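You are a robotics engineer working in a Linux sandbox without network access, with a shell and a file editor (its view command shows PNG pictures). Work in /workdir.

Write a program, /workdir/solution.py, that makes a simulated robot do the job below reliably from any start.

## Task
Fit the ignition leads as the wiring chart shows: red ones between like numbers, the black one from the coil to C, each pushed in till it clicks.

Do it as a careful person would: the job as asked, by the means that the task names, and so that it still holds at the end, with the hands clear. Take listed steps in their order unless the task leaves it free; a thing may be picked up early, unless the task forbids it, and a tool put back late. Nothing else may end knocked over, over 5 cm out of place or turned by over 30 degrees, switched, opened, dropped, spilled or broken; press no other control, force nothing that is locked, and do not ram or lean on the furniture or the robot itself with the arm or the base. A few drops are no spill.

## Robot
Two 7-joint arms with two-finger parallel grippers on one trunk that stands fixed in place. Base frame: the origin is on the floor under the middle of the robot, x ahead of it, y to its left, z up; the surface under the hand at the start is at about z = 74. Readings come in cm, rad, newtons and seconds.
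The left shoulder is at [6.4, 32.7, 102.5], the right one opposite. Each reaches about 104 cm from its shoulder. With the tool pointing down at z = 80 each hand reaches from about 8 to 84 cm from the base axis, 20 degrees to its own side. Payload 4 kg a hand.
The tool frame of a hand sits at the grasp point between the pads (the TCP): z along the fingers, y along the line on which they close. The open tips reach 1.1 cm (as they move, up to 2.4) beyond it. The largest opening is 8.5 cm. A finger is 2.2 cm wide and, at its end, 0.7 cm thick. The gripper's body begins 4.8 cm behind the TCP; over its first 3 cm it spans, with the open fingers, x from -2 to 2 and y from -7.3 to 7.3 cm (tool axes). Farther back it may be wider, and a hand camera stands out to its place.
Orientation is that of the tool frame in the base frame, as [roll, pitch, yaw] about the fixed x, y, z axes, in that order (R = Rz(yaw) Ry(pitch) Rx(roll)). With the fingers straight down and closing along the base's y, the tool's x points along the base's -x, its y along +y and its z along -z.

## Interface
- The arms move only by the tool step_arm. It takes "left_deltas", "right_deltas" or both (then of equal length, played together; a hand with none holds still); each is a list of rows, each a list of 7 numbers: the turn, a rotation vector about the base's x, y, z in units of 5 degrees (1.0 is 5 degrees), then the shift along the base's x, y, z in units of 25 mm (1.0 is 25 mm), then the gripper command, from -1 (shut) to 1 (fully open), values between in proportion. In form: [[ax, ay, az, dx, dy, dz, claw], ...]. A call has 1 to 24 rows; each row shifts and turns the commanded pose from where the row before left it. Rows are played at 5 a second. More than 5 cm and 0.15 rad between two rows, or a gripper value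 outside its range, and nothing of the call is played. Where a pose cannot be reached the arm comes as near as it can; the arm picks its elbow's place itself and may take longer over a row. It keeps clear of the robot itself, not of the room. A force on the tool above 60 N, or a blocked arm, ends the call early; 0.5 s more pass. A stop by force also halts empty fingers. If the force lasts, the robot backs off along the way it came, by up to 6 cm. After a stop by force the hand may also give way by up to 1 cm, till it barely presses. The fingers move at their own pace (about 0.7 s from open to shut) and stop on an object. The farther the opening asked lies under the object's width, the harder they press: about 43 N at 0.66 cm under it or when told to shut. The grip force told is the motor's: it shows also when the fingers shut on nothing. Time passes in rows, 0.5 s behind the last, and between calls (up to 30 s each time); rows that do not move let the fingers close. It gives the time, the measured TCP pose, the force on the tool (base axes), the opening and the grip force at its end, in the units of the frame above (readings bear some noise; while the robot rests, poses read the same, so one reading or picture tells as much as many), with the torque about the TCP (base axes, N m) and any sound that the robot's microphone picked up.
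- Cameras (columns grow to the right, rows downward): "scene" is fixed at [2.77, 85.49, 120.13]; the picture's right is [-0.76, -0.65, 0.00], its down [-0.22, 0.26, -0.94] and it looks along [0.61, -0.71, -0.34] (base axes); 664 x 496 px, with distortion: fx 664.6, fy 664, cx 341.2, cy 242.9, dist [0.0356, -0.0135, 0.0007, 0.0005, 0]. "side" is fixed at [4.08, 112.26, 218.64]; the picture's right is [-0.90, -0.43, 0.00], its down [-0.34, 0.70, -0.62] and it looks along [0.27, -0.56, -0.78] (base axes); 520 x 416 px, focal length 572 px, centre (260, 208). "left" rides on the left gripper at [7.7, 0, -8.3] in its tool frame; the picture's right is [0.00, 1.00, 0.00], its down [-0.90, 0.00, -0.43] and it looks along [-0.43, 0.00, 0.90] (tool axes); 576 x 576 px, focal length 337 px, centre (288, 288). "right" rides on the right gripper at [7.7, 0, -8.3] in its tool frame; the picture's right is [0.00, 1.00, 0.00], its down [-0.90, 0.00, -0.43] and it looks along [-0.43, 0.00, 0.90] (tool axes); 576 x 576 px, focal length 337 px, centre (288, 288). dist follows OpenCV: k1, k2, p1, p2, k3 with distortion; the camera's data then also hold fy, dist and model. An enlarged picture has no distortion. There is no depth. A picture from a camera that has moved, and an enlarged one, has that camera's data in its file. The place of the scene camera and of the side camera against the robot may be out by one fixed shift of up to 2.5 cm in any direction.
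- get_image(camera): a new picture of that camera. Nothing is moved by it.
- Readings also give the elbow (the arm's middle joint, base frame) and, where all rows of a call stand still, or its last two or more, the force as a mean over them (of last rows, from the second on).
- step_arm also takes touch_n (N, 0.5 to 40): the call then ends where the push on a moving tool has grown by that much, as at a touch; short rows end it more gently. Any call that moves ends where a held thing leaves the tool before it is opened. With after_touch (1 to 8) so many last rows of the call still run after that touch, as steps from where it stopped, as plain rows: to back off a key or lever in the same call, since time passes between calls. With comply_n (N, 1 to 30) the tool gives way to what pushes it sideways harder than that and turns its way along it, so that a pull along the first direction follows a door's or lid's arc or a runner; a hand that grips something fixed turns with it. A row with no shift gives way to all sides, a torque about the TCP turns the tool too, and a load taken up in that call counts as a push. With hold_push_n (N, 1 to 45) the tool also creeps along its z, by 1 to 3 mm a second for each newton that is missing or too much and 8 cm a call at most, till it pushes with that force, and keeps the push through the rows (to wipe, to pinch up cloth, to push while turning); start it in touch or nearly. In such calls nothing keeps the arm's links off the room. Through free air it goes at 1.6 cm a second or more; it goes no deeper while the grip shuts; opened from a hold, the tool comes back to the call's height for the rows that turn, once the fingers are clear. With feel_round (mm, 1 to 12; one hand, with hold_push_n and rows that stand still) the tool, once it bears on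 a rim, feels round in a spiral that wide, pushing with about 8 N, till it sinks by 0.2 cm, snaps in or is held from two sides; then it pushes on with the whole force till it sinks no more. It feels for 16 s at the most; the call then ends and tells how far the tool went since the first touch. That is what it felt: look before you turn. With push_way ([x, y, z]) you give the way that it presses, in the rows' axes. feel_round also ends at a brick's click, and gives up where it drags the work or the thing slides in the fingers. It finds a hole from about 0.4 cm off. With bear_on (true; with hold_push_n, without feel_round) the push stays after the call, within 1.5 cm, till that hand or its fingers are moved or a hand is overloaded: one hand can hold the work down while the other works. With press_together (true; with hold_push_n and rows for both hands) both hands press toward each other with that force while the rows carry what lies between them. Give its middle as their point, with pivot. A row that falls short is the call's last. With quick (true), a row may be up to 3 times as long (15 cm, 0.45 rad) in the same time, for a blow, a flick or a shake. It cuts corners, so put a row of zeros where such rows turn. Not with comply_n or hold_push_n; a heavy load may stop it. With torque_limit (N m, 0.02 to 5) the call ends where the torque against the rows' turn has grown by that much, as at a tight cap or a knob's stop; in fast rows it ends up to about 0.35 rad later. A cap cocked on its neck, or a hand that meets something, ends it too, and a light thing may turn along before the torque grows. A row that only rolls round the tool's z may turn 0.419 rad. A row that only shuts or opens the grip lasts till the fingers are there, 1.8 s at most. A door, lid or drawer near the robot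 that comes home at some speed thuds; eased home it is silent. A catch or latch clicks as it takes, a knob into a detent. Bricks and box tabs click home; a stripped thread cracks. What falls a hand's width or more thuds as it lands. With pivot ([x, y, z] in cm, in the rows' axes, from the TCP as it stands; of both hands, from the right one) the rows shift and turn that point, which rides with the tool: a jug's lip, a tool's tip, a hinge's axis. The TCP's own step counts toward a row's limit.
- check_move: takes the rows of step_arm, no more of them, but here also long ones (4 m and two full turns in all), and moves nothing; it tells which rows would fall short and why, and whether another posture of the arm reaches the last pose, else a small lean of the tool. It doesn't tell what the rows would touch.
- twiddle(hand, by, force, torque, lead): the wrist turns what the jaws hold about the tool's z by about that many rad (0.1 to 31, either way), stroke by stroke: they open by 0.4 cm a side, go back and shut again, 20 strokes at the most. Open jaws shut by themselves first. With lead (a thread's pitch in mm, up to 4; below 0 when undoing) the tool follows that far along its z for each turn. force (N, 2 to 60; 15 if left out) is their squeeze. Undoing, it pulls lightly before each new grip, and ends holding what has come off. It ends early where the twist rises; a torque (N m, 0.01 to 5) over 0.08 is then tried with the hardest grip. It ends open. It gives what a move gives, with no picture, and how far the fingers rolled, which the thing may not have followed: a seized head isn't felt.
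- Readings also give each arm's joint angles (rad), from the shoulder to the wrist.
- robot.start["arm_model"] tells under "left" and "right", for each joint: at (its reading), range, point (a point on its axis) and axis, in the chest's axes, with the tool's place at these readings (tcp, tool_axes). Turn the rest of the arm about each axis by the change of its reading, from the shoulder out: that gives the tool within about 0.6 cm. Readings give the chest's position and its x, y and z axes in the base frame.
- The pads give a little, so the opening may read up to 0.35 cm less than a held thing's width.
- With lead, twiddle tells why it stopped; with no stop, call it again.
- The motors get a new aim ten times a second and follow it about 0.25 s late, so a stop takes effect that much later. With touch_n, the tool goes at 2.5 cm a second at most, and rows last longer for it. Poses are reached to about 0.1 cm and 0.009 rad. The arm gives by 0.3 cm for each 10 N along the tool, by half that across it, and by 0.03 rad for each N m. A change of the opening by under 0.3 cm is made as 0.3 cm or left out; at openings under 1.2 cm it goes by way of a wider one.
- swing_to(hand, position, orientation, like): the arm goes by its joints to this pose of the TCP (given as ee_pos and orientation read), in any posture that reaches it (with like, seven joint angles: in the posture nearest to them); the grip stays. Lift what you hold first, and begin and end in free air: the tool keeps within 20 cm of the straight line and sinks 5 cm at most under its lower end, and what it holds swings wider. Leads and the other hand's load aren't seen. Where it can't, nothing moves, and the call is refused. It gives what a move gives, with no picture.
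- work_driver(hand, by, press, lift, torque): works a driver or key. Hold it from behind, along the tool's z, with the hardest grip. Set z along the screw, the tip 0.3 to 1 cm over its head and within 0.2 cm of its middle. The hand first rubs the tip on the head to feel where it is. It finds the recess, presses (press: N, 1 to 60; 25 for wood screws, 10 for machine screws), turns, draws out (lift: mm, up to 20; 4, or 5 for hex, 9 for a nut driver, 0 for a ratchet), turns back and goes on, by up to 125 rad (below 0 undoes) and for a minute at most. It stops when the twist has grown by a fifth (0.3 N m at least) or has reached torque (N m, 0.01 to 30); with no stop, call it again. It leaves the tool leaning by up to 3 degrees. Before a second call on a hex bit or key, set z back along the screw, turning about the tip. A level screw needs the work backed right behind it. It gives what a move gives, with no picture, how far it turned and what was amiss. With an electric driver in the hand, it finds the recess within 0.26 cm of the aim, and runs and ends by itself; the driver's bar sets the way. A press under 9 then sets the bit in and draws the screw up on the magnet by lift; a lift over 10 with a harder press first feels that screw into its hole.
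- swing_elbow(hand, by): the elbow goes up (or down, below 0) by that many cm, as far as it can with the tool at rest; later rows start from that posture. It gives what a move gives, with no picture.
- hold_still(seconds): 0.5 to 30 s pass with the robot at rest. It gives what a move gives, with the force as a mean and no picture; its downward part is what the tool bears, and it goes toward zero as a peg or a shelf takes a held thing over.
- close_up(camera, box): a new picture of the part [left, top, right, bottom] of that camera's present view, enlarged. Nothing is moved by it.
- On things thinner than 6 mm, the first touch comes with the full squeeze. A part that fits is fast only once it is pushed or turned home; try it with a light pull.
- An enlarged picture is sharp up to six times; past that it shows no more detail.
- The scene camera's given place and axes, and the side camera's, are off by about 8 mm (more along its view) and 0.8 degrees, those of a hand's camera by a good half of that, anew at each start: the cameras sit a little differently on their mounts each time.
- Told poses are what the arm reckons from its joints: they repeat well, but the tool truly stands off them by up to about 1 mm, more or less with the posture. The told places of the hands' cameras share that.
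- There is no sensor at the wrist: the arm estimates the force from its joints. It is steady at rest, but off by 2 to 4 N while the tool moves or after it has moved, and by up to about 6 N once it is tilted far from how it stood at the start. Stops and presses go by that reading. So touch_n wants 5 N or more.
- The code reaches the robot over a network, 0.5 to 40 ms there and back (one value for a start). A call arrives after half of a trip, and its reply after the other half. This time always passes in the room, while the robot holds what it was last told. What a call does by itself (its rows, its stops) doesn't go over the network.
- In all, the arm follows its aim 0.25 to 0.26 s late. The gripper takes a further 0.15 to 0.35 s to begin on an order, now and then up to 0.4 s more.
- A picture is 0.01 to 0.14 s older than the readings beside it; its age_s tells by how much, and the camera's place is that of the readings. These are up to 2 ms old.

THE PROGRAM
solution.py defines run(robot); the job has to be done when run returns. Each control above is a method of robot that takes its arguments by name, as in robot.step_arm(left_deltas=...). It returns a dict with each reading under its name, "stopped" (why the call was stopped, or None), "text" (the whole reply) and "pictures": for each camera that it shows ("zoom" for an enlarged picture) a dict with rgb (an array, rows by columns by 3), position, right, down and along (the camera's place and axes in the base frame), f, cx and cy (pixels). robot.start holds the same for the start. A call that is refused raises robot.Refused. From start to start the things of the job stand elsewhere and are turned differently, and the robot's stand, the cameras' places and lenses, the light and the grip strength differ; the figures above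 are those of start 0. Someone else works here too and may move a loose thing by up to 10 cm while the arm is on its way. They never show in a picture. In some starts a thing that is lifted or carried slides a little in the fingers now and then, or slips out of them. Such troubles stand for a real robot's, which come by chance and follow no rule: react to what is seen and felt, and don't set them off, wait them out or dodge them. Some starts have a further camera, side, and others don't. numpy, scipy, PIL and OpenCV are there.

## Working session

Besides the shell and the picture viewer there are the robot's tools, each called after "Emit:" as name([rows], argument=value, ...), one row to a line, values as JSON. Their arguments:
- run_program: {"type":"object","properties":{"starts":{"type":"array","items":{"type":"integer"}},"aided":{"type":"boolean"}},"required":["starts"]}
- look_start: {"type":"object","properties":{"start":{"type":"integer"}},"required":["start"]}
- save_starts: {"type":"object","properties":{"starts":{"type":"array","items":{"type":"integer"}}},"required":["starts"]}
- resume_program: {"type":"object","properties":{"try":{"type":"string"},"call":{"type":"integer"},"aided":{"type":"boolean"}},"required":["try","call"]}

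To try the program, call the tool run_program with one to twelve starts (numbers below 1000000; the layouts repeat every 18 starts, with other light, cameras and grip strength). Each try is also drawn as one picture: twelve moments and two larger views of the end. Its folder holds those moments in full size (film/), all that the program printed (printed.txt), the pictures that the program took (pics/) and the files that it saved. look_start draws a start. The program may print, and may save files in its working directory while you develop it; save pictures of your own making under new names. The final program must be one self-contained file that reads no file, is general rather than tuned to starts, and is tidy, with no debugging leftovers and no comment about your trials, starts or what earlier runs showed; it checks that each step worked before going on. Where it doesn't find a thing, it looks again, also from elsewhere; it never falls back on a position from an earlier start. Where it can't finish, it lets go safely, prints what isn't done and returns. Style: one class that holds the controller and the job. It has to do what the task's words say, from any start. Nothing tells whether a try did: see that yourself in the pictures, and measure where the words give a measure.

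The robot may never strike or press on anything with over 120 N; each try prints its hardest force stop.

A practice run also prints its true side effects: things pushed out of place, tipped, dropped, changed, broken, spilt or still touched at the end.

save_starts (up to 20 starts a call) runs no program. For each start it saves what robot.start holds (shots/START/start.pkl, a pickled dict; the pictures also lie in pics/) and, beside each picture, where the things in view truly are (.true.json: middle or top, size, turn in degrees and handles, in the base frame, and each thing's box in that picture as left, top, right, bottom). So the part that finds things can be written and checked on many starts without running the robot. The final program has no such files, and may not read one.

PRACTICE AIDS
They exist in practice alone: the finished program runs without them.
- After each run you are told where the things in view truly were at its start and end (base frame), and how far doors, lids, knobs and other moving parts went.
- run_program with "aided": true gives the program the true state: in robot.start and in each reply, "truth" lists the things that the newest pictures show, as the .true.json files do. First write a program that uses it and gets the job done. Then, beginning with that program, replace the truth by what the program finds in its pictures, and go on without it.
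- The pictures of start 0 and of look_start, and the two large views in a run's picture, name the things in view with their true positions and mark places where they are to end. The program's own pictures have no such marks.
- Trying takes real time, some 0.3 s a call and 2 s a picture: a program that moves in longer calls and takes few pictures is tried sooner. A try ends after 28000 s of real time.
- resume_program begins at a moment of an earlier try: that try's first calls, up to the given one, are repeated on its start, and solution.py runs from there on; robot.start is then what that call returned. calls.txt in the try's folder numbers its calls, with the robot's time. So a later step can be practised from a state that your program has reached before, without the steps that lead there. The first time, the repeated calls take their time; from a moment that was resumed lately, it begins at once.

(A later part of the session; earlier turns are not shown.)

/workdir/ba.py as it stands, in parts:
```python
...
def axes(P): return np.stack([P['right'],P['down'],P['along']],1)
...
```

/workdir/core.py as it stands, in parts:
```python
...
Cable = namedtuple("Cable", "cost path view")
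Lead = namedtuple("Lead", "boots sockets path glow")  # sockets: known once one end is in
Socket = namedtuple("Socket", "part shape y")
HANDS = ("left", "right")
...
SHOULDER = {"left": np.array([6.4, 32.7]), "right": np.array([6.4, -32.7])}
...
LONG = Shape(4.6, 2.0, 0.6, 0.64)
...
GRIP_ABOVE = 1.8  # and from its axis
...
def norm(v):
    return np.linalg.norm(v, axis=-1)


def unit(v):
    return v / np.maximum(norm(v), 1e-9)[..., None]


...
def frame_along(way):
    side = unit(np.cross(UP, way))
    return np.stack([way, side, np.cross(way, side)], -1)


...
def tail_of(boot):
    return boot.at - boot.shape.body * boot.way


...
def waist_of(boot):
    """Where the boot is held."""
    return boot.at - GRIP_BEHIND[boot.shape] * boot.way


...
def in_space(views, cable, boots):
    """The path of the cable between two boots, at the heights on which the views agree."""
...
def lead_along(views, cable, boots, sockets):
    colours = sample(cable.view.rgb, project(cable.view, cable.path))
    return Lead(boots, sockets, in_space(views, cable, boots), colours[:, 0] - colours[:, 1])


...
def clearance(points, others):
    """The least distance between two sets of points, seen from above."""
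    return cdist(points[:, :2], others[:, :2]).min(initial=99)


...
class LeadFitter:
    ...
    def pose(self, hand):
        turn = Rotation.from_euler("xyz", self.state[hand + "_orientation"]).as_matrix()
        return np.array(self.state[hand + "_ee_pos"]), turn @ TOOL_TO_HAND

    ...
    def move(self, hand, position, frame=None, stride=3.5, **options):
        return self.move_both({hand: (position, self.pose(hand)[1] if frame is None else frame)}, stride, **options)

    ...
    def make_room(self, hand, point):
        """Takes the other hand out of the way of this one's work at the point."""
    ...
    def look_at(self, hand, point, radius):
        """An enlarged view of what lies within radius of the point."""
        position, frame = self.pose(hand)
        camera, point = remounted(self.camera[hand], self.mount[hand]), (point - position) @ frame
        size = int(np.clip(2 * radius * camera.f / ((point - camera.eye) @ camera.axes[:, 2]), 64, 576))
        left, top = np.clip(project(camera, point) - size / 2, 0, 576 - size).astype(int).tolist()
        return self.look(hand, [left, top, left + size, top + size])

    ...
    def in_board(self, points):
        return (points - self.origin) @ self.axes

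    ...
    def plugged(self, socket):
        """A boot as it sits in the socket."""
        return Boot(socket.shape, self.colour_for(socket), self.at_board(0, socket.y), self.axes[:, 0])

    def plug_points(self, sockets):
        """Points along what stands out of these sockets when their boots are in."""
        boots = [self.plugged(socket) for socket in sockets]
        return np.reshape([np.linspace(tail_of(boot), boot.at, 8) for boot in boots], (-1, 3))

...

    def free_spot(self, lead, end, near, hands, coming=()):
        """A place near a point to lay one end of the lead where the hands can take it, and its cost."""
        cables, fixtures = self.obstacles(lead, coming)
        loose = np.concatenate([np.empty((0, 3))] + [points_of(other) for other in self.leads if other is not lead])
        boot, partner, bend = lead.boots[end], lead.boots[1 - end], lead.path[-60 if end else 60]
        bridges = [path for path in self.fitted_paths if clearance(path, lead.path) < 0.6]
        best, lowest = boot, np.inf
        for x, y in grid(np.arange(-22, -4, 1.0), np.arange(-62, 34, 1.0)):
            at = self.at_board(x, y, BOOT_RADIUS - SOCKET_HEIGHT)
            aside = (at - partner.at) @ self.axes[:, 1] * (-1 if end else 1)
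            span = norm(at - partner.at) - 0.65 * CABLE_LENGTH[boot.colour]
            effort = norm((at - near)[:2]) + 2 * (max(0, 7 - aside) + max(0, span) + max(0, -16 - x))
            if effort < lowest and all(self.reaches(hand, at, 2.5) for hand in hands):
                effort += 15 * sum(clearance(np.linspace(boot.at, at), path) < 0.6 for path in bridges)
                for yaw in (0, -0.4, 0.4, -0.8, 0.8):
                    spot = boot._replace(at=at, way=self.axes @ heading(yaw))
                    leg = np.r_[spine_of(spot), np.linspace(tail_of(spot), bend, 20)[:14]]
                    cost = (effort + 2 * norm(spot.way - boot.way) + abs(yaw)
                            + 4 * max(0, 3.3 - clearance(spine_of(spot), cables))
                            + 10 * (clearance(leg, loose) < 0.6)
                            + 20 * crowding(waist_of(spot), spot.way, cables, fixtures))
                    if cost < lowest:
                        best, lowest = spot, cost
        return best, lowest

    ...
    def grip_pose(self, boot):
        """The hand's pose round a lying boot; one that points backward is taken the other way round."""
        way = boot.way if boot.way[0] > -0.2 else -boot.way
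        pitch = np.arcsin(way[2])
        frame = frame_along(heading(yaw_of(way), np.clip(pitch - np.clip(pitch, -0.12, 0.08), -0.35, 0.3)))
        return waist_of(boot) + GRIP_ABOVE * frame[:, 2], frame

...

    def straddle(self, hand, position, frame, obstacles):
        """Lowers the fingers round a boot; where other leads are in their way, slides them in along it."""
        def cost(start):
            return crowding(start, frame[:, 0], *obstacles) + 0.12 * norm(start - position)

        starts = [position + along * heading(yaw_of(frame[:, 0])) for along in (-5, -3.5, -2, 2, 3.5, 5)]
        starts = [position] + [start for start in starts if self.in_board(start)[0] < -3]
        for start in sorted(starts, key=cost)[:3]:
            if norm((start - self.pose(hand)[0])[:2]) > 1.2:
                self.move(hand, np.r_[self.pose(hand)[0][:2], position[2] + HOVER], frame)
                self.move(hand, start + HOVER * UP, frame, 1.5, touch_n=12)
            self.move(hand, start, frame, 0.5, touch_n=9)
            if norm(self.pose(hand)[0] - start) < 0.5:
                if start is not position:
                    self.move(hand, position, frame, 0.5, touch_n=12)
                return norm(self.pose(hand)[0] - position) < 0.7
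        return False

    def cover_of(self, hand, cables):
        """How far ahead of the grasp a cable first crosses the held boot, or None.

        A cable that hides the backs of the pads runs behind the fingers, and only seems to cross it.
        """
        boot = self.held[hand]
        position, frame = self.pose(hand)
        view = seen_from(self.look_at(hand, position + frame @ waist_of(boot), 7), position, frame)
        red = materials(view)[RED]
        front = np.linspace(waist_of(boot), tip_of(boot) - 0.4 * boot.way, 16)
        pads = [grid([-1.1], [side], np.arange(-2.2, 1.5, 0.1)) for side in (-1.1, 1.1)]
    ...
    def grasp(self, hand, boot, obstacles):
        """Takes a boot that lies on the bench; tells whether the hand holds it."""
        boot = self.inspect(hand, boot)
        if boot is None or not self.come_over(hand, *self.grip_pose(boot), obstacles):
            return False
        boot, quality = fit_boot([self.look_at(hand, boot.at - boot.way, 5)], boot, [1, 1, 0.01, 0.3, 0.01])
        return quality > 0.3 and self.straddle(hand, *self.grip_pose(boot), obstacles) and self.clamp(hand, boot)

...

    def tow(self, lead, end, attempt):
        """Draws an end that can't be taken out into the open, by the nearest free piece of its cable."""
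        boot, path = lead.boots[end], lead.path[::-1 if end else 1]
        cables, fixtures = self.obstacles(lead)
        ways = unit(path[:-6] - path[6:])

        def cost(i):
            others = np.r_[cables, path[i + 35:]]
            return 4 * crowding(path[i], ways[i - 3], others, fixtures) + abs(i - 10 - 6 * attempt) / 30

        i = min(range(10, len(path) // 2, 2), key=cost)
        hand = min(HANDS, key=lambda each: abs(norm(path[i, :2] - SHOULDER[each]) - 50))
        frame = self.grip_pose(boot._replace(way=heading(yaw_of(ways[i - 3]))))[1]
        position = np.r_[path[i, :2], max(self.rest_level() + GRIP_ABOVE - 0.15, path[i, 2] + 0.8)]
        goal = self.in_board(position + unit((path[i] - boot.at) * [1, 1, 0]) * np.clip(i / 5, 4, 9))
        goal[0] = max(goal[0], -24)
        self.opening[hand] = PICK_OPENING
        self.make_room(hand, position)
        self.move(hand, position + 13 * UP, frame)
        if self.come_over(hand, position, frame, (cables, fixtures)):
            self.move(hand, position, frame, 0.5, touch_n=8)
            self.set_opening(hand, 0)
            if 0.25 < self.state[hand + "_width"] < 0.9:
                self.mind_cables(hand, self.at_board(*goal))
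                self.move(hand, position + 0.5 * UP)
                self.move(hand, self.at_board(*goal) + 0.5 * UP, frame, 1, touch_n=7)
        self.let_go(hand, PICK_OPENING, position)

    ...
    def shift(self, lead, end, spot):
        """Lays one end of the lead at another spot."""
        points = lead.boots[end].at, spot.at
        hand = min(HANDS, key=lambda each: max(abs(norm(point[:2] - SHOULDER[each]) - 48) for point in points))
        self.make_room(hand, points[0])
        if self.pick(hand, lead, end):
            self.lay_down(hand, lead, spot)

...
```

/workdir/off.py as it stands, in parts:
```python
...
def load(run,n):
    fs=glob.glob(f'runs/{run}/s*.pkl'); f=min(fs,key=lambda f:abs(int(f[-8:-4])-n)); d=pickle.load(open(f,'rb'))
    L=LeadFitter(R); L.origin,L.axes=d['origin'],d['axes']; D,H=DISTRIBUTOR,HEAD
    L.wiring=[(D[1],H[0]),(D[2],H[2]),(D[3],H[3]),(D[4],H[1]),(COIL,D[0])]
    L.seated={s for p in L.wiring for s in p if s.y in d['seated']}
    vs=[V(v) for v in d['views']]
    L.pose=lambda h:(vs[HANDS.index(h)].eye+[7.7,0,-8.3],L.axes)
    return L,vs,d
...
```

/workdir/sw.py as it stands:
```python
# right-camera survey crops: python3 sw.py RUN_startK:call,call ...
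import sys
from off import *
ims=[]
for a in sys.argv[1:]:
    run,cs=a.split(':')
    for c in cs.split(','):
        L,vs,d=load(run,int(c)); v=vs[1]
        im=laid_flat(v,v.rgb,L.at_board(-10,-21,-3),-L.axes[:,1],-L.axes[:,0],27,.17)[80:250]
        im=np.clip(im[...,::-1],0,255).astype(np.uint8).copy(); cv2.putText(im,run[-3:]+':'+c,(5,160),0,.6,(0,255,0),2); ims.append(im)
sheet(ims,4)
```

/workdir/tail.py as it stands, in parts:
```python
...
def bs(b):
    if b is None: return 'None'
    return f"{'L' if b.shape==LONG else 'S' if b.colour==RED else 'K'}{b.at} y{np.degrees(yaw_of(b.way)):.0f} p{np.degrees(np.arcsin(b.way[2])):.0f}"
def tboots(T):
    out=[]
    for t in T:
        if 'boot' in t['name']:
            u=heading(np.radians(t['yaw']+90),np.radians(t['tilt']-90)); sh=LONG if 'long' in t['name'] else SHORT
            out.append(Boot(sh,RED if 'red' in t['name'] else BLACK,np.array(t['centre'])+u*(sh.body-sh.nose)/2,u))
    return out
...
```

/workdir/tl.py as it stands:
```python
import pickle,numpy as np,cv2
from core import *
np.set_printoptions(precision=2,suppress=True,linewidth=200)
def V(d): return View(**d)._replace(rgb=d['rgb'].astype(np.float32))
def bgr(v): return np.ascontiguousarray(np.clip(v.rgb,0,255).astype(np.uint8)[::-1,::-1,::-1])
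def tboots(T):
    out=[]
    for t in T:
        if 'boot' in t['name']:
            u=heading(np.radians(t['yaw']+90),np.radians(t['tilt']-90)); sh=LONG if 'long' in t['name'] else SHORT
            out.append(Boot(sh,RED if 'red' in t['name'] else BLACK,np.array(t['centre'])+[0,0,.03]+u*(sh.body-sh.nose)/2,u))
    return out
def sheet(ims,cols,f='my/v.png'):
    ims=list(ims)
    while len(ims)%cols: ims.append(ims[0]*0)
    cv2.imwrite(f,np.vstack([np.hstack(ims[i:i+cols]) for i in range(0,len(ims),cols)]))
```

```bash
cd /workdir && sed -n 780,790p core.py; cat tail.py; cat mk.sh res.py hack5.py rec.sh lg.sh; cat /tmp/t1.py; cat off.py
```

```text
    def stand_back(self, vantage):
        """Takes both hands high over the bench; an arm that has lost its posture takes it up anew."""
        back, side, spread = ((17, -16, 17), (12, -4, 22), (23, -28, 20), (20, -8, 13), (10, -30, 14))[vantage % 5]
        for hand in list(self.wary):
            self.come_free(hand)
        self.rise(HANDS, 13)
        self.opening = dict.fromkeys(HANDS, PICK_OPENING)
        goals = {hand: self.at_board(-back, side + spread * OUTWARD[hand], 34) for hand in HANDS}
        goals = {hand: (np.maximum(goal, [32, -np.inf, 0]), self.axes) for hand, goal in goals.items()}
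        self.move_both(goals, 4.5)
        for hand in HANDS:


import pickle,traceback,time,functools
np.set_printoptions(precision=2,suppress=True,linewidth=250)
LOG=open('log.txt','w'); JL=open('joints.txt','w'); DEV={'n':0,'truth':[]}
def log(*a): print(*a,file=LOG,flush=True)
def pk(v): return dict(v._replace(rgb=np.clip(v.rgb,0,255).astype(np.uint8))._asdict())
def bs(b):
    if b is None: return 'None'
    return f"{'L' if b.shape==LONG else 'S' if b.colour==RED else 'K'}{b.at} y{np.degrees(yaw_of(b.way)):.0f} p{np.degrees(np.arcsin(b.way[2])):.0f}"
def tboots(T):
    out=[]
    for t in T:
        if 'boot' in t['name']:
            u=heading(np.radians(t['yaw']+90),np.radians(t['tilt']-90)); sh=LONG if 'long' in t['name'] else SHORT
            out.append(Boot(sh,RED if 'red' in t['name'] else BLACK,np.array(t['centre'])+u*(sh.body-sh.nose)/2,u))
    return out
def tnear(p):
    T=tboots(DEV['truth']); return min(T,key=lambda t:norm(t.at-p)) if T else None
def nm(s): return s.part[0]+'%d'%abs(round(s.y))
class Spy:
    def __init__(s,r): s.r=r; s.start=r.start; s.Refused=r.Refused
    def __getattr__(s,k):
        def f(**kw):
            o=getattr(s.r,k)(**kw); DEV['n']+=1
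            if 'truth' in o and k!='step_arm': DEV['truth']=o['truth']
            if k in('step_arm','swing_to'):
                print(DEV['n'],o['t'],*[v for h in HANDS for v in o[h+'_ee_pos']+o[h+'_orientation']+o[h+'_joint angles']],file=JL,flush=True)
                x=[l[:90] for l in o['text'].split('\n') if l and not l.startswith(('left_','right_','chest','t:')) and 'joints allow' not in l and 'snap' not in l and 'no touch' not in l and 'stops so far' not in l]
                if x and 'out of reach' in x[0]:
                    if DEV['n']>DEV.get('oor',0)+12: h=x[0].split()[0]; DEV['oor']=DEV['n']; log('      ! OOR',DEV['n'],h,o['text'].split('as the arm can:')[1].split('\n')[0][:60],o[h+'_ee_pos'],o[h+'_joint angles'])
                elif x or o['stopped']: log('      !',DEV['n'],o['t'],x or o['stopped'],[(h,o[h+'_ee_pos'],o[h+'_contact_force'],o[h+'_width']) for h in HANDS if h+'_deltas' in kw])
            return o
        return f
_fit=fit_boot
def fit_boot(*a,**k):
    r=_fit(*a,**k); DEV.setdefault('q',[]).append(round(float(r[1]),2)); return r
def qs(): q=DEV.get('q'); DEV['q']=[]; return q
class Dev(LeadFitter):
    def at(s): return f"[{DEV['n']} t{s.state['t']:.0f}]"
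    def measure_sockets(s):
        o=s.origin; super().measure_sockets(); log('board',o,s.origin,'%.2f'%np.degrees(yaw_of(s.axes[:,0])),[nm(a)+nm(b) for a,b in s.wiring],[s.mount[h]*[1,1,1,57,57,57] for h in HANDS])
    def loose_boots(s,views):
        s.views=views; s.boots=super().loose_boots(views); return s.boots
    def survey(s,v):
        super().survey(v); T=tboots(DEV['truth'])
        log(s.at(),'survey',v,'boots',len(s.boots),'leads',len(s.leads),'seated',len(s.seated),'J',*[np.round(s.state[h+'_joint angles'],1) for h in HANDS])
        pickle.dump(dict(views=[pk(v) for v in s.views],origin=s.origin,axes=s.axes,seated=[k.y for k in s.seated],truth=DEV['truth']),open(f"s{DEV['n']:04d}.pkl",'wb'))
        c=s.at_board(-14,-16,-4.6); im=np.hstack([laid_flat(v,v.rgb,c,-s.axes[:,1],-s.axes[:,0],52,.1)[290:750,k*520:k*520+520] for k,v in enumerate(s.views)])
        im=np.clip(im[...,::-1],0,255).astype(np.uint8).copy(); f=lambda P:np.round(((c-P)@s.axes)[:,1::-1]/.1+[520,230]).astype(np.int32)
        for i,l in enumerate(s.leads): cv2.polylines(im,[f(points_of(l))],False,[(255,255,255),(0,255,0),(255,0,0),(0,255,255),(255,255,0)][i],1)
        for p in s.fitted_paths: cv2.polylines(im,[f(p)],False,(255,0,255),1)
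        for b in s.boots: cv2.circle(im,tuple(f(b.at[None])[0].tolist()),3,(0,255,0),-1)
        cv2.putText(im,str(DEV['n']),(5,25),0,.8,(0,255,0),2); cv2.imwrite(f"s{DEV['n']:04d}.jpg",im)
    def plan(s):
        P=super().plan(); l,p=P[0]
        log(s.at(),'plan',nm(p[0]),nm(p[1]),bs(l.boots[0]),bs(l.boots[1]),'crowd',np.array([crowding(waist_of(b),b.way,*s.obstacles(l)) for b in l.boots]),'under %.1f'%sum(lies_under(l,o) for o in s.leads if o is not l)); return P
    def tow(s,l,e,a): log('  ',s.at(),'TOW',bs(l.boots[e]),a); return super().tow(l,e,a)
    def pick(s,h,l,e):
        b=l.boots[e]; qs(); r=super().pick(h,l,e); log('  ',s.at(),'pick',h,'OK' if r else 'FAILED',bs(getattr(s,'insp',None)),qs(),'w',s.state[h+'_width'],s.state[h+'_grasp_force'],'z',s.pose(h)[0][2],'true',bs(tnear(b.at))); return r
    def draw_clear(s,h,c):
        p=s.pose(h)[0]; r=super().draw_clear(h,c); d=norm(s.pose(h)[0]-p)
        if d>.05 or not r: log('  ',s.at(),'DRAW %.1f'%d,r)
        return r
    def straddle(s,h,p,F,o):
        n=DEV['n']; r=super().straddle(h,p,F,o)
        if DEV['n']>n+1: log('  ',s.at(),'SLIDE',DEV['n']-n,r,'crowd %.1f'%crowding(p,F[:,0],*o))
        return r
    def boot_in(s,h,k):
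        qs(); b=super().boot_in(h,k); t=tnear(s.plugged(k).at)
        log('  ',s.at(),'seat' if b and s.in_board(b.at)[0]>-.14 else 'seat BAD',nm(k),b and s.in_board(b.at)-[0,k.y,0],qs(),'true',t and s.in_board(t.at)-[0,k.y,0])
        pickle.dump(dict(view=pk(s.lastv),origin=s.origin,axes=s.axes,y=k.y,truth=DEV['truth']),open(f"b{DEV['n']:04d}.pkl",'wb')); return b
    def look_at(s,*a): s.lastv=super().look_at(*a); return s.lastv
    def unhook(s,l):
        n=s.at(); r=super().unhook(l)
        if r: log('  ',n,'! UNHOOK')
        return r
    def come_free(s,h): log('  ',s.at(),'FREE',h,s.in_board(s.pose(h)[0]),s.force(h)); return super().come_free(h)
    def take_up_posture(s,h):
        j=np.array(s.state[h+'_joint angles']); super().take_up_posture(h)
        if s.wiring: log('  ',s.at(),'! POSTURE',h,j,np.array(s.state[h+'_joint angles']))
    def unplug(s,l): log('  ',s.at(),'! UNPLUG',nm(l.sockets[1])); return super().unplug(l)
    def advance(s,v):
        try: return super().advance(v)
        except Exception: log(traceback.format_exc()); raise
    def inspect(s,h,b): s.insp=super().inspect(h,b); return s.insp
    def lay_down(s,h,l,spot): log('  ',s.at(),'LAY',h,s.pose(h)[0],bs(spot)); return super().lay_down(h,l,spot)
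    def check_grip(s,h,v):
        qs(); b0=s.held[h]; r=super().check_grip(h,v); p,F=s.pose(h); t=tnear(p)
        log('    ',s.at(),'grip','ok' if r else 'BAD',bs(b0),'->',bs(s.held[h]),qs(),'true',t and bs(t._replace(at=(t.at-p)@F,way=t.way@F))); return r
    def push(s,h,hole,*a):
        s.tr=[]; s.ph=(h,hole,s.held[h]); r=super().push(h,hole,*a); s.ph=None
        log('    ',s.at(),'push','ok' if r else 'MISSED','hole',s.in_board(hole),'maxF %.0f'%max(-x[1][0] for x in s.tr),'end',s.tr[-1][0],s.tr[-1][1],' '.join('%.1f:%.0f'%(x[0][0],-x[1][0]) for x in s.tr)); return r
    ph=None
    def play(s,*a,**k):
        r=super().play(*a,**k)
        if s.ph: h,hole,b=s.ph; p,F=s.pose(h); s.tr.append((p+F@tip_of(b)-hole,s.force(h)))
        return r
def run(robot):
    d=Dev(Spy(robot))
    if 'RES' in globals() and robot.start['t']>5:
        DEV['n']=RES['n']; d.origin=np.array(RES['origin']); d.axes=np.array(RES['axes']); D,H=DISTRIBUTOR,HEAD
        d.wiring=[(D[1],H[0]),(D[2],H[2]),(D[3],H[3]),(D[4],H[1]),(COIL,D[0])]; d.seated={k for k in SOCKETS if k.y in RES['seated']}
        for h,m in zip(HANDS,RES['mount']):
            d.camera[h]=seen_from(d.view_of(h,d.robot.get_image(camera=h)['pictures'][h]),*d.pose(h)); d.mount[h]=np.array(m)/[1,1,1,57,57,57]
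            d.opening[h]=2.7 if d.state[h+'_width']>1.9 else 0
    try: d.run()
    except Exception: log(traceback.format_exc()); print('CRASH')
    log(d.at(),'END seated',len(d.seated),'proven',len(d.proven))
cd /workdir; cat core.py tail.py > solution.py; python3 -m pyflakes core.py 2>/dev/null; python3 -c "import ast;ast.parse(open('solution.py').read())"
# python3 res.py RUN_startK call  -> appends resume state to solution.py (seated = that of the next survey)
import sys,re,glob,pickle
run,n=sys.argv[1],int(sys.argv[2])
f=[f for f in sorted(glob.glob(f'runs/{run}/s*.pkl')) if int(f[-8:-4])>=n][0]; d=pickle.load(open(f,'rb'))
l=open(f'runs/{run}/log.txt').readline(); m=[eval(x) for x in re.findall(r'array\((\[.*?\])\)',l)]
open('solution.py','a').write('\nRES='+repr(dict(n=n,origin=d['origin'].tolist(),axes=d['axes'].tolist(),seated=d['seated'],mount=m))+'\n')

class Dev(Dev):
    lost=set()
    def line_up(s,h,k):
        if k not in s.lost and any(k in p and s.seated&set(p) for p in s.wiring):
            s.lost.add(k); log('   HACK drop',nm(k)); s.set_opening(h,2.6); s.set_opening(h,0); s.held.pop(h,None); return None
        return super().line_up(h,k)
# compact recovery history: sh rec.sh RUN
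for d in /workdir/runs/$1*; do echo "== $(basename $d)"; awk '/HACK drop/{printf "\n drop %s:",$3} /survey/{c=$1; if($4>0) printf " v%s",$4} /TOW/{printf " T%s",substr(c,2)} /FAILED/{printf " F%s",substr(c,2)} /pick .* OK/{printf " p"} /LAY/{printf " LAY"} /BAD/{printf " BAD"} /MISSED/{printf " MISS"} /push ok/{printf " +"} /POSTURE/{printf " POST"} /UNPLUG/{printf " UNPLUG"} /left the tool/{printf " slip"} /Error/{printf " ERR"} /END/{print "\n",$0}' $d/log.txt; done
# anomalies of a run: sh lg.sh 012 [maxlines] [width]
for d in /workdir/runs/$1*; do echo "== $(basename $d) $(tail -1 $d/log.txt)"; grep -E 'FAILED|BAD|MISSED|LAY|TOW|DRAW|SLIDE|!|survey [1-9]|Error|line [0-9]|under (0\.[3-9]|[1-9])' $d/log.txt | sed 's/  */ /g; s/; the c[a-z ]*//; s/stopped in row [0-9]* //; s/the force on the tool changed by as much as was asked/touch/; s/ 74.85//g' | cut -c1-${3:-140} | (head -${2:-14}); done
import sys; sys.path.insert(0,'/workdir')
from off import *
for run,n in [('032_start205',623),('032_start205',673),('032_start205',905),('032_start202',703),('032_start202',781),('032_start207',414),('032_start207',554)]:
    L,vs,d=load(run,n); B=L.loose_boots(vs); L.leads=[l for c in (BLACK,RED) for l in L.pair_up(vs,B,c)]; k=len(L.leads); L.add_hidden(vs,B)
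    T=[b for b in tboots(d['truth']) if b.shape==LONG and min(norm(b.at-L.plugged(s).at) for s in L.seated)>.6]
    print(run,n,'true',[bs(b)+str(tail_of(b)) for b in T][-2:],'hidden' if len(L.leads)>k else '')
    for l in L.leads:
        if l.sockets: print('   ',bs(l.boots[1]),*l.path[::-1][[0,10,20,35,50]].round(1))
import sys,glob
from tl import *
class R: start={}
def load(run,n):
    fs=glob.glob(f'runs/{run}/s*.pkl'); f=min(fs,key=lambda f:abs(int(f[-8:-4])-n)); d=pickle.load(open(f,'rb'))
    L=LeadFitter(R); L.origin,L.axes=d['origin'],d['axes']; D,H=DISTRIBUTOR,HEAD
    L.wiring=[(D[1],H[0]),(D[2],H[2]),(D[3],H[3]),(D[4],H[1]),(COIL,D[0])]
    L.seated={s for p in L.wiring for s in p if s.y in d['seated']}
    vs=[V(v) for v in d['views']]
    L.pose=lambda h:(vs[HANDS.index(h)].eye+[7.7,0,-8.3],L.axes)
    return L,vs,d
def bs(b): return f"{'L' if b.shape==LONG else 'S' if b.colour==RED else 'K'}{b.at} y{np.degrees(yaw_of(b.way)):.0f}"
if __name__=='__main__':
    import core
    L,vs,d=load(sys.argv[1],int(sys.argv[2]))
    o=core.spot_boots
    def sp(*a):
        r=o(*a); print([(round(float(s),2),bs(b)) for s,b in r]); return r
    core.spot_boots=sp
    B=L.loose_boots(vs); print('true',[bs(b) for b in tboots(d['truth']) if b.at[2]<78])
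    print([[bs(b) for b in l.boots] for c in (BLACK,RED) for l in L.pair_up(vs,B,c)])
    sheet([cv2.resize(bgr(v),(700,700),interpolation=cv2.INTER_AREA) for v in vs],2)
```

```bash
cd /workdir && ls runs | tail -20; sh rec.sh 032_start205 | tail -60 | cut -c1-200
```

```text
026_start104
026_start117
027_start200
027_start201
027_start202
027_start203
027_start204
027_start205
027_start206
027_start207
027_start208
028_start200
028_start206
029_start206
030_start206
031_start206
032_start202
032_start205
032_start207
032_start208
== 032_start205
 p + p
 drop c11: p + p p +
 drop h26: p + p p +
 drop h20: p slip p + p LAY p p +
 drop h38: T452 F473 T495 p + p p +
 drop h32: T623 F642 v1 T673 v1 F702 v1 T732 v1 F761 v1 T787 v1 T816 v1 F845 v1 T876 v1 T905 F925 v1 T951 v1 F980 v1 F1011 v1 F1037 v1 T1068 v1 F1097 v1 T1123
 [1135 t1256] END seated 9 proven 0
```

```bash
cd /workdir && python3 /tmp/t1.py 2>&1 | cut -c1-250; python3 sw.py 032_start205:623,673,905 032_start207:414,554 032_start202:703
```

```text
032_start205 623 true ['L[ 62.79 -15.83  80.59] y-40[ 59.29 -12.89  80.03]'] 
    L[ 64.5  -20.1   74.85] y-45 [ 60.8 -16.6  74.7] [ 59.5 -15.7  74.4] [ 58.1 -14.4  74.3] [ 55.7 -11.9  75.1] [53.1 -8.7 76.8]
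032_start205 673 true ['L[ 63.33 -17.09  80.72] y-50[ 60.38 -13.58  80.4 ]'] 
    L[ 65.86 -17.52  74.85] y-38 [ 61.9 -14.1  74.9] [ 60.6 -12.9  74.9] [ 59.3 -11.5  74.9] [57.1 -9.5 74.9] [54.8 -7.7 75.3]
032_start205 905 true ['L[ 63.38 -16.65  80.77] y-47[ 60.26 -13.3   80.29]'] 
    L[ 65.66 -17.12  74.85] y-38 [ 61.9 -14.   74.7] [ 60.6 -12.8  74.7] [ 59.2 -11.4  74.7] [57.1 -9.5 74.7] [54.7 -7.7 74.7]
032_start202 703 true ['L[58.68  0.67 87.26] y8[54.51  0.08 85.39]'] hidden
    L[59.83 -7.31 74.85] y-10 [52.9 -4.9 78. ] [50.9 -4.4 78.5] [48.9 -4.4 78.9] [46.3 -4.5 78.8] [43.9 -4.  78.4]
032_start202 781 true ['L[56.16  0.83 86.55] y19[52.78 -0.33 83.65]'] hidden
    L[58.69 -3.55 74.85] y20 [52.2 -3.7 77.8] [50.3 -4.1 78.2] [48.4 -4.1 78.5] [45.7 -4.3 78.5] [43.2 -4.1 78.2]
032_start207 414 true ['L[45.7   6.39 74.83] y-5[41.11  6.79 74.83]', 'L[ 53.12 -24.82  80.76] y-29[ 49.16 -22.62  79.96]'] 
    L[ 54.26 -26.12  74.86] y-38 [ 50.1 -23.1  74.5] [ 48.6 -22.2  74.5] [ 46.9 -21.3  74.5] [ 44.2 -20.1  74.5] [ 42.3 -18.   74.5]
032_start207 554 true ['L[45.7   6.39 74.83] y-5[41.11  6.79 74.83]', 'L[ 52.78 -17.17  74.87] y6[ 48.24 -17.64  75.43]'] 
    L[ 53.24 -17.    74.86] y0 [ 48.  -17.   75.8] [ 46.2 -17.1  76.1] [ 44.1 -17.   76.6] [ 41.1 -16.4  77.7] [ 38.2 -15.8  78.4]
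```

View /workdir/my/v.png

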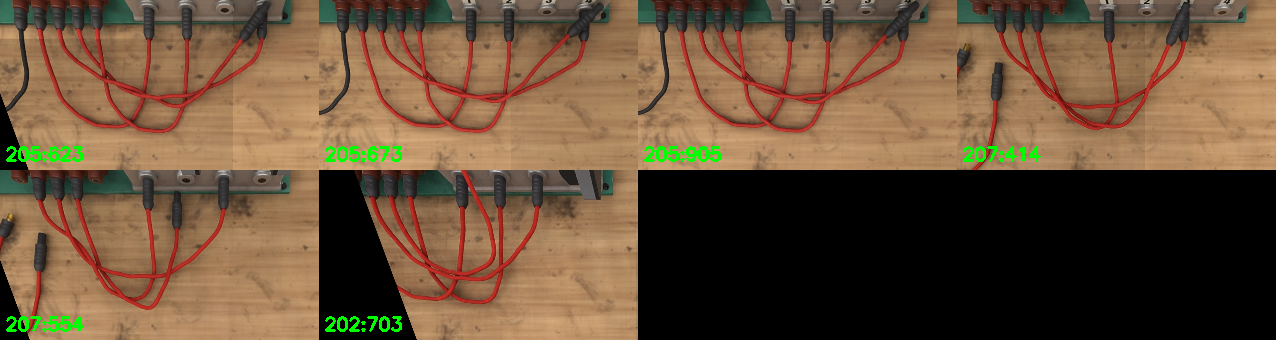

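```bash
cd /workdir && sh rec.sh 032 | cut -c1-260; grep -nE 'TOW|FAILED|SLIDE|!|plan|DRAW' runs/032_start207/log.txt | sed 's/  */ /g' | sed -n 8,48p | cut -c1-190
```

```text
== 032_start202
 p + p
 drop c11: p + p p +
 drop h20: p + p p +
 drop h32: T299 F324 T351 p + p p +
 drop h26: F486 T513 T536 p + p LAY p p +
 drop h38: v1 v2 T703 v1 v2 F745 v1 v2 T781 v1 v2 T821 v1 v2 slip F859 v1 v2 T895 slip T918 F941 T964 F987 T1011 p + BAD
 [1107 t1192] END seated 10 proven 10
== 032_start205
 p + p
 drop c11: p + p p +
 drop h26: p + p p +
 drop h20: p slip p + p LAY p p +
 drop h38: T452 F473 T495 p + p p +
 drop h32: T623 F642 v1 T673 v1 F702 v1 T732 v1 F761 v1 T787 v1 T816 v1 F845 v1 T876 v1 T905 F925 v1 T951 v1 F980 v1 F1011 v1 F1037 v1 T1068 v1 F1097 v1 T1123
 [1135 t1256] END seated 9 proven 0
== 032_start207
 p LAY p LAY p p +
 drop h20: p + p LAY p p +
 drop h32: T271 p + p p +
 drop h38: v1 T414 F436 F458 T480 T504 F527 T554 F577 T604 F627 T650 F673 T696 F719 T742 F765 T788 F811 T838 T860 T883 F907 T934 F956 T983 F1007 T1034 p + p p +
 drop h26: T1175 p + p + p
 drop c11: p +
 [1378 t1634] END seated 10 proven 10
== 032_start208
 p p +
 drop h38: p LAY p LAY p p +
 drop h20: p + p + p p +
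 drop h26: p + p + p
 drop c11: p + p p +
 drop h32: T558 p +
 [656 t651] END seated 10 proven 10
30:[210 t222] plan d6 h32 S[ 41.99 -24.04 74.86] y7 p0 L[ 44.62 -38.44 74.86] y-8 p0 crowd [0. 0.] under 0.0
36: ! 263 283.5 ['heard: thud'] [('left', [37.51, 7.9, 113.03], [2.6, 0.4, 0.4], 2.73), ('right', [37.45, -26.22, 112.96], [0.4, -0.1, 0.1], 2.69)]
38:[271 t284] plan d6 h32 S[54.53 0.76 79.01] y-0 p0 L[ 52.18 -13.48 74.86] y-15 p0 crowd [2. 3.] under 0.0
39: [271 t284] TOW L[ 52.18 -13.48 74.86] y-15 p0 0
42:[295 t319] plan d6 h32 S[54.53 0.76 79.01] y-0 p0 L[ 49.3 -13.1 74.86] y-22 p0 crowd [2. 1.] under 0.0
43: [309 t339] DRAW 4.5 True
49:[346 t374] plan d9 h38 S[ 49.79 -19.04 74.86] y7 p0 L[ 49.62 -33.64 74.86] y-8 p0 crowd [0. 0.] under 0.0
58:[414 t442] plan d9 h38 S[54.53 -2.24 79.01] y-0 p0 L[ 54.26 -26.12 74.86] y-38 p0 crowd [2. 2.] under 0.0
59: [414 t442] TOW L[ 54.26 -26.12 74.86] y-38 p0 0
60: ! 419 454.5 ['stopped in row 4 (right hand): the force on the tool changed by as much as was asked; the '] [('right', [48.32, -22.09, 77.21], [-7.6, 2.7, 2.3], 2.76)]
63:[436 t474] plan d9 h38 S[54.53 -2.24 79.01] y-0 p0 L[ 52.39 -25.52 74.86] y-30 p0 crowd [2.08 3. ] under 0.0
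64: ! 443 487.1 ['stopped in row 3 (right hand): the force on the tool changed by as much as was asked; the '] [('right', [49.77, -22.7, 78.54], [-1.2, 3.3, 2.3], 2.62)]
65: ! 446 490.7 ['stopped in row 2 (right hand): the force on the tool changed by as much as was asked; the '] [('right', [49.91, -23.15, 81.47], [-2.1, 1.8, -0.7], 2.62)]
67: [449 t500] pick right FAILED L[ 52.25 -25.48 74.86] y-33 p-0 [0.43] w 8.5 0.0 z 96.11 true L[ 52.94 -25.78 74.87] y-27 p-10
69:[458 t501] plan d9 h38 S[54.53 -2.24 79.01] y-0 p0 L[ 52.3 -24.9 74.86] y-22 p0 crowd [2.2 3. ] under 0.0
70: ! 465 515.6 ['stopped in row 3 (right hand): the force on the tool changed by as much as was asked; the '] [('right', [50.41, -22.63, 78.97], [-1.0, 2.2, 0.7], 2.69)]
72: [471 t528] pick right FAILED L[ 52.79 -24.98 74.99] y-31 p-14 [0.4, 0.78, 0.59, 0.44, 0.4, 0.54, 0.46] w 8.5 0.1 z 95.82 true L[ 52.89 -24.86 74.95] y-21 p-11
74:[480 t530] plan d9 h38 S[54.53 -2.24 79.01] y-0 p0 L[ 52.3 -24.5 74.86] y-22 p0 crowd [2.2 3. ] under 0.0
75: [480 t530] TOW L[ 52.3 -24.5 74.86] y-22 p0 2
76: ! 489 550.7 ['stopped in row 9 (left hand): the force on the tool changed by as much as was asked; the c'] [('left', [31.19, -11.18, 80.63], [8.2, 1.1, -0.6], 0.56)]
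79:[504 t567] plan d9 h38 S[54.53 -2.24 79.01] y-0 p0 L[ 52.02 -17.64 74.86] y-8 p0 crowd [2.05 2. ] under 0.0
80: [504 t567] TOW L[ 52.02 -17.64 74.86] y-8 p0 0
81: ! 512 584.4 ['stopped in row 4 (right hand): the force on the tool changed by as much as was asked; the '] [('right', [41.46, -16.77, 77.97], [4.6, -0.4, 2.1], 0.56)]
84:[527 t600] plan d9 h38 S[54.53 -2.24 79.01] y-0 p0 L[ 53.24 -17. 74.86] y0 p0 crowd [2.05 2. ] under 0.0
85: ! 539 618.4 ['stopped in row 5 (right hand): the force on the tool changed by as much as was asked; the '] [('right', [48.54, -17.42, 77.01], [-2.9, -1.0, 6.1], 2.62)]
86: [539 t618] SLIDE 4 False crowd 2.0
88: [545 t632] pick right FAILED L[ 52.78 -17.18 74.88] y-0 p-6 [0.95, 0.95] w 8.5 0.0 z 96.04 true L[ 52.78 -17.17 74.84] y6 p-7
90:[554 t634] plan d9 h38 S[54.53 -2.24 79.01] y-0 p0 L[ 53.24 -17. 74.86] y0 p0 crowd [2.05 2. ] under 0.0
91: [554 t634] TOW L[ 53.24 -17. 74.86] y0 p0 2
94:[577 t666] plan d9 h38 S[54.53 -2.24 79.01] y-0 p0 L[ 52.02 -17.44 74.86] y-8 p0 crowd [2.05 2. ] under 0.0
95: ! 589 682.7 ['stopped in row 5 (right hand): the force on the tool changed by as much as was asked; the '] [('right', [48.35, -17.36, 77.01], [-2.5, -1.4, 5.4], 2.69)]
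96: [589 t683] SLIDE 4 False crowd 2.0
98: [595 t697] pick right FAILED L[ 52.79 -17.54 74.88] y-3 p-6 [0.88, 0.94] w 8.5 0.1 z 96.1 true L[ 52.79 -17.43 74.84] y3 p-7
100:[604 t698] plan d9 h38 S[54.53 -2.24 79.01] y-0 p0 L[ 52.02 -17.44 74.86] y-8 p0 crowd [2.05 2. ] under 0.0
101: [604 t698] TOW L[ 52.02 -17.44 74.86] y-8 p0 4
102: ! 612 715.0 ['stopped in row 6 (left hand): the force on the tool changed by as much as was asked; the c'] [('left', [32.86, -14.03, 79.75], [5.2, 1.3, -0.7], 0.56)]
105:[627 t730] plan d9 h38 S[54.53 -2.24 79.01] y-0 p0 L[ 52.02 -14.36 74.86] y7 p0 crowd [2.05 3. ] under 0.0
106: ! 635 743.6 ['stopped in row 3 (right hand): the force on the tool changed by as much as was asked; the '] [('right', [49.06, -16.32, 78.45], [0.1, -4.0, 1.6], 2.69)]
107: ! 638 747.4 ['stopped in row 2 (right hand): the force on the tool changed by as much as was asked; the '] [('right', [49.14, -15.5, 81.51], [-0.4, -1.6, 2.7], 2.8)]
109: [641 t757] pick right FAILED L[ 52.76 -14.55 74.88] y5 p-4 [0.86] w 8.5 0.0 z 96.04 true L[ 52.78 -14.52 74.79] y8 p-5
111:[650 t758] plan d9 h38 S[54.53 -2.24 79.01] y-0 p0 L[ 52.02 -14.36 74.86] y7 p0 crowd [2.05 3. ] under 0.0
```

```bash
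cd /workdir && python3 - <<'E'
s=open('core.py').read()
def rep(a,b):
    global s
    assert s.count(a)==1,(s.count(a),a)
    s=s.replace(a,b)
rep('''Lead = namedtuple("Lead", "boots sockets path glow")''','''Lead = namedtuple("Lead", "boots sockets path view glow")''')
rep('''in_space(views, cable, boots), colours[:, 0] - colours[:, 1])''','''in_space(views, cable, boots), cable.view, colours[:, 0] - colours[:, 1])''')
rep('''    def free_spot(self, lead, end, near, hands, coming=()):''','''    def way_out(self, point, limit):
        """The sideways shift, of at most limit, that best takes a point out from under the seated boots."""
        plugs = self.plug_points(self.seated)
        shifts = np.arange(-limit, limit + 0.1, 0.5)[:, None] * self.axes[:, 1]
        return max(shifts, key=lambda shift: min(clearance(point + shift[None], plugs), 5.5) - 0.25 * norm(shift))

    def free_spot(self, lead, end, near, hands, coming=()):''')
rep('''    def straddle(self, hand, position, frame, obstacles):
        """Lowers the fingers round a boot; where other leads are in their way, slides them in along it."""
        def cost(start):''','''    def straddle(self, hand, boot, obstacles):
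        """Lowers the fingers round a boot; where other leads are in their way, slides them in along it."""
        position, frame = self.grip_pose(boot)

        def cost(start):''')
rep('''            if norm(self.pose(hand)[0] - start) < 0.5:
                if start is not position:
                    self.move(hand, position, frame, 0.5, touch_n=12)
                return norm(self.pose(hand)[0] - position) < 0.7
        return False
''','''            if norm(self.pose(hand)[0] - start) < 0.5:
                return start is position or self.slide_in(hand, boot, start)
        return False

    def slide_in(self, hand, boot, start):
        """Slides the open fingers onto a boot; if seated boots stop them, they take it aside on the way."""
        position, frame = self.grip_pose(boot)
        aside = self.way_out(position, 3.5)
        for goals in ([position], [start + aside, position + aside]):
            for goal in goals:
                self.move(hand, goal, frame, 0.5, touch_n=12)
            if norm(self.pose(hand)[0] - goals[-1]) < 0.7:
                return True
        behind, _, above = (self.pose(hand)[0] - boot.at) @ frame_along(-boot.way)
        return 0.8 < behind < boot.shape.body - 0.8 and above < GRIP_ABOVE + 0.4
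''')
rep('''self.straddle(hand, *self.grip_pose(boot), obstacles)''','''self.straddle(hand, boot, obstacles)''')
rep('''    def tow(self, lead, end, attempt):
        """Draws an end that can't be taken out into the open, by the nearest free piece of its cable."""
        boot, path = lead.boots[end], lead.path[::-1 if end else 1]
        cables, fixtures''','''    def cable_from(self, hand, lead, end):
        """The lead's path from this end on, at the heights that views from both of its sides give."""
        order = slice(None, None, -1 if end else 1)
        path, views = lead.path[order], []
        side = frame_along(unit(path[0] - path[60]))[:, 1]
        for offset in (-7, -2, 6):
            spot = np.r_[path[30, :2], self.origin[2] + 18] + offset * side
            self.make_room(hand, spot)
            self.move(hand, spot, self.axes)
            views.append(self.look_at(hand, path[30], 16))
        return in_space(views, lead, lead.boots)[order]

    def tow(self, lead, end, attempt):
        """Draws an end that can't be taken out into the open, by the nearest free piece of its cable."""
        boot, near = lead.boots[end], lead.path[-30 if end else 30]
        hand = min(HANDS, key=lambda each: abs(norm(near[:2] - SHOULDER[each]) - 50))
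        path = self.cable_from(hand, lead, end)
        cables, fixtures''')
rep('''abs(i - 10 - 6 * attempt) / 30''','''abs(i - 10 - 8 * (attempt % 5)) / 30''')
rep('''        hand = min(HANDS, key=lambda each: abs(norm(path[i, :2] - SHOULDER[each]) - 50))
''','')
rep('''        goal = self.in_board(position + unit((path[i] - boot.at) * [1, 1, 0]) * np.clip(i / 5, 4, 9))
''','''        back = unit((path[i] - boot.at) * [1, 1, 0]) * np.clip(i / 5, 4, 9)
        goal = self.in_board(position + back + self.way_out(waist_of(boot), 9))
''')
open('core.py','w').write(s)
E
sh mk.sh; python3 res.py 032_start205 614; sed -n 610,626p runs/032_start205/calls.txt | cut -c1-100; sed -n 514,545p runs/032_start207/calls.txt | cut -c1-100
```

```text
610 682.0 s step_arm
611 682.7 s step_arm
612 684.2 s step_arm
613 686.0 s step_arm
614 686.9 s step_arm
615 689.5 s step_arm
616 689.5 s close_up
617 689.5 s close_up
618 689.6 s close_up
619 689.6 s close_up
620 689.7 s close_up
621 689.7 s close_up
622 689.8 s close_up
623 689.8 s close_up
624 695.6 s step_arm
625 696.5 s step_arm
626 699.2 s step_arm
514 587.2 s step_arm
515 589.0 s step_arm
516 591.1 s step_arm
517 593.0 s step_arm
518 598.3 s step_arm
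519 600.5 s step_arm
520 600.6 s close_up
521 600.6 s close_up
522 600.6 s close_up
523 600.7 s close_up
524 600.7 s close_up
525 600.8 s close_up
526 600.8 s close_up
527 600.8 s close_up
528 605.4 s step_arm
529 605.4 s close_up
530 606.4 s step_arm
531 606.4 s close_up
532 607.4 s step_arm
533 610.1 s step_arm
534 611.9 s step_arm
535 611.9 s close_up
536 612.6 s step_arm
537 615.3 s step_arm
538 616.8 s step_arm
539 618.4 s step_arm
540 619.5 s step_arm
541 620.6 s step_arm
542 622.3 s step_arm
543 624.6 s step_arm
544 626.8 s step_arm
545 631.8 s step_arm
```

Emit:
resume_program(try="032_start205", call=614, aided=true)

```text
start 205: the program ran to its end; ended at 842 s after 134 calls; force stops 0; side effects: none; picture: runs/033_start205/film.png
truly, at the start (base frame, cm): coil lead middle [47.8, 26.2, 74.4]; short black lead boot middle [56.0, 33.2, 74.8], turned -81.0 degrees; short black lead boot middle [57.8, 22.1, 74.8], turned -81.0 degrees; plug lead middle [40.1, 8.8, 74.4]; short red lead boot middle [51.1, 15.5, 74.8], turned -83.0 degrees; long red lead boot middle [52.0, 4.4, 74.8], turned -83.0 degrees; plug lead middle [48.5, 6.0, 74.6]; short red lead boot middle [60.6, 10.4, 74.8], turned -94.0 degrees; long red lead boot middle [59.4, -0.6, 74.8], turned -94.0 degrees; plug lead middle [40.3, -14.6, 74.6]; short red lead boot middle [50.0, -6.5, 74.8], turned -75.0 degrees; long red lead boot middle [52.8, -16.8, 74.8], turned -73.0 degrees; plug lead middle [47.3, -18.2, 74.4]; short red lead boot middle [58.8, -12.5, 74.8], turned -88.0 degrees; long red lead boot middle [58.8, -23.7, 74.8], turned -88.0 degrees
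truly, at the end (base frame, cm): coil lead middle [54.4, 27.2, 78.1]; short black lead boot middle [63.6, 32.5, 79.0], turned -90.0 degrees; short black lead boot middle [63.6, 21.9, 79.0], turned -92.0 degrees; plug lead middle [52.6, 10.4, 76.7]; short red lead boot middle [63.6, 18.8, 79.0], turned -90.0 degrees; long red lead boot middle [63.2, 1.5, 79.0], turned -91.0 degrees; plug lead middle [52.2, 3.1, 77.1]; short red lead boot middle [63.6, 9.8, 79.0], turned -89.0 degrees; long red lead boot middle [63.1, -4.4, 79.0], turned -91.0 degrees; plug lead middle [54.6, -1.8, 77.9]; short red lead boot middle [63.6, 12.8, 79.0], turned -88.0 degrees; long red lead boot middle [63.1, -16.4, 79.0], turned -91.0 degrees; plug lead middle [52.1, 5.4, 77.7]; short red lead boot middle [63.5, 15.8, 79.0], turned -88.0 degrees; long red lead boot middle [60.9, -8.4, 75.5], turned -110.0 degrees; wiring chart middle [92.5, -0.6, 87.3], turned -92.0 degrees
CRASH
```

```bash
cd /workdir && cat runs/033_start205/log.txt | sed 's/  */ /g; s/; the c[a-z ]*//; s/stopped in row [0-9]* //; s/the force on the tool changed by as much as was asked/touch/' | cut -c1-170 | grep -v survey
```

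```text
[625 t690] plan d6 h32 S[64.53 15.84 79. ] y-0 p0 L[ 64.5 -20.1 74.85] y-45 p0 crowd [2. 2.] under 0.0
 [625 t690] TOW L[ 64.5 -20.1 74.85] y-45 p0 0
 [642 t713] FREE right [ -6.9 -33.46 4.92] [ 1.3 -0.5 -0.2]
[654 t724] plan d6 h32 S[64.53 15.84 79. ] y-0 p0 L[ 62.12 -21.06 74.85] y-53 p0 crowd [2. 2.] under 0.0
 [654 t724] TOW L[ 62.12 -21.06 74.85] y-53 p0 0
 ! 668 745.3 ['(right hand): touch; the '] [('right', [55.34, -11.97, 80.7], [-0.8, -4.7, 1.7], 0.56)]
 [671 t749] FREE right [ -8.54 -33.83 4.58] [0.5 0.3 2.2]
[683 t759] plan d6 h32 S[64.53 15.84 79. ] y-0 p0 L[ 60.12 -18.99 74.85] y-60 p0 crowd [2. 3.] under 0.0
 [683 t759] TOW L[ 60.12 -18.99 74.85] y-60 p0 0
 ! 697 778.5 ['(right hand): touch; the '] [('right', [55.99, -13.49, 77.06], [1.7, 0.6, 1.6], 0.51)]
 [700 t782] FREE right [ -8.22 -34.98 1.22] [ 1. 1.3 -2.5]
[712 t794] plan d6 h32 S[64.53 15.84 79. ] y-0 p0 L[64.26 -9.12 74.85] y-38 p0 crowd [2. 2.] under 0.0
 [712 t794] TOW L[64.26 -9.12 74.85] y-38 p0 0
 ! 724 811.6 ['(right hand): touch; the '] [('right', [56.94, -4.73, 80.97], [0.1, -1.0, 5.5], 2.8)]
 [728 t817] FREE right [ -7.75 -26.7 4.65] [-0.8 -0.6 0.7]
[740 t828] plan d6 h32 S[64.53 15.84 79. ] y-0 p0 L[62.3 -9.3 74.85] y-22 p0 crowd [2. 2.] under 0.0
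Traceback (most recent call last):
 File "solution.py", line 1629, in advance
 try: return super().advance(v)
 ~~~~~~~~~~~~~~~^^^
 File "solution.py", line 1513, in advance
 self.fit(lead, pair)
 ~~~~~~~~^^^^^^^^^^^^
 File "solution.py", line 1487, in fit
 ends, ready = [end], self.pick(hands[end], lead, end)
 ~~~~~~~~~^^^^^^^^^^^^^^^^^^^^^^^
 File "solution.py", line 1605, in pick
 b=l.boots[e]; qs(); r=super().pick(h,l,e); log(' ',s.at(),'pick',h,'OK' if r else 'FAILED',bs(getattr(s,'insp',None)),qs(),'w',s.state[h+'_width'],s.state[h+'_grasp_forc
 ~~~~~~~~~~~~^^^^^^^
 File "solution.py", line 1110, in pick
 if self.grasp(hand, lead.boots[end], obstacles) and self.draw_clear(hand, obstacles[0]):
 ~~~~~~~~~~^^^^^^^^^^^^^^^^^^^^^^^^^^^^^^^^^^
 File "solution.py", line 1091, in grasp
 return quality > 0.3 and self.straddle(hand, boot, obstacles) and self.clamp(hand, boot)
 ~~~~~~~~~~~~~^^^^^^^^^^^^^^^^^^^^^^^
TypeError: Dev.straddle() missing 1 required positional argument: 'o'

Traceback (most recent call last):
 File "solution.py", line 1652, in run
 try: d.run()
 ~~~~~^^
 File "solution.py", line 1531, in run
 fruitless = 0 if self.advance(fruitless) else fruitless + 1
 ~~~~~~~~~~~~^^^^^^^^^^^
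 File "solution.py", line 1629, in advance
 try: return super().advance(v)
 ~~~~~~~~~~~~~~~^^^
 File "solution.py", line 1513, in advance
 self.fit(lead, pair)
 ~~~~~~~~^^^^^^^^^^^^
 File "solution.py", line 1487, in fit
 ends, ready = [end], self.pick(hands[end], lead, end)
 ~~~~~~~~~^^^^^^^^^^^^^^^^^^^^^^^
 File "solution.py", line 1605, in pick
 b=l.boots[e]; qs(); r=super().pick(h,l,e); log(' ',s.at(),'pick',h,'OK' if r else 'FAILED',bs(getattr(s,'insp',None)),qs(),'w',s.state[h+'_width'],s.state[h+'_grasp_forc
 ~~~~~~~~~~~~^^^^^^^
 File "solution.py", line 1110, in pick
 if self.grasp(hand, lead.boots[end], obstacles) and self.draw_clear(hand, obstacles[0]):
 ~~~~~~~~~~^^^^^^^^^^^^^^^^^^^^^^^^^^^^^^^^^^
 File "solution.py", line 1091, in grasp
 return quality > 0.3 and self.straddle(hand, boot, obstacles) and self.clamp(hand, boot)
 ~~~~~~~~~~~~~^^^^^^^^^^^^^^^^^^^^^^^
TypeError: Dev.straddle() missing 1 required positional argument: 'o'

[748 t842] END seated 9 proven 0
```

```bash
cd /workdir && python3 - <<'E'
s=open('tail.py').read()
s=s.replace("def straddle(s,h,p,F,o):\n        n=DEV['n']; r=super().straddle(h,p,F,o)","def straddle(s,h,b,o):\n        n=DEV['n']; p,F=s.grip_pose(b); r=super().straddle(h,b,o)")
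open('tail.py','w').write(s)
E
python3 sw.py 033_start205:625,654,683,712,740; python3 - <<'E'
import sys; sys.path.insert(0,'/workdir')
import os; os.chdir('/workdir')
from off import *
for n in (625,654,683,712,740):
    L,vs,d=load('033_start205',n)
    print(n,[bs(b)+str(tail_of(b)) for b in tboots(d['truth']) if b.shape==LONG and min(norm(b.at-L.plugged(s).at) for s in L.seated)>.6])
E
```

```text
625 ['L[ 62.79 -15.83  80.59] y-40[ 59.29 -12.89  80.03]']
654 ['L[ 60.73 -17.79  80.57] y-50[ 57.79 -14.29  80.09]']
683 ['L[ 60.   -19.08  74.79] y-57[ 57.51 -15.25  75.27]']
712 ['L[63.14 -8.54 75.36] y-12[59.1  -7.68 77.38]']
740 ['L[62.07 -8.83 75.15] y-20[57.93 -7.32 76.49]']
```

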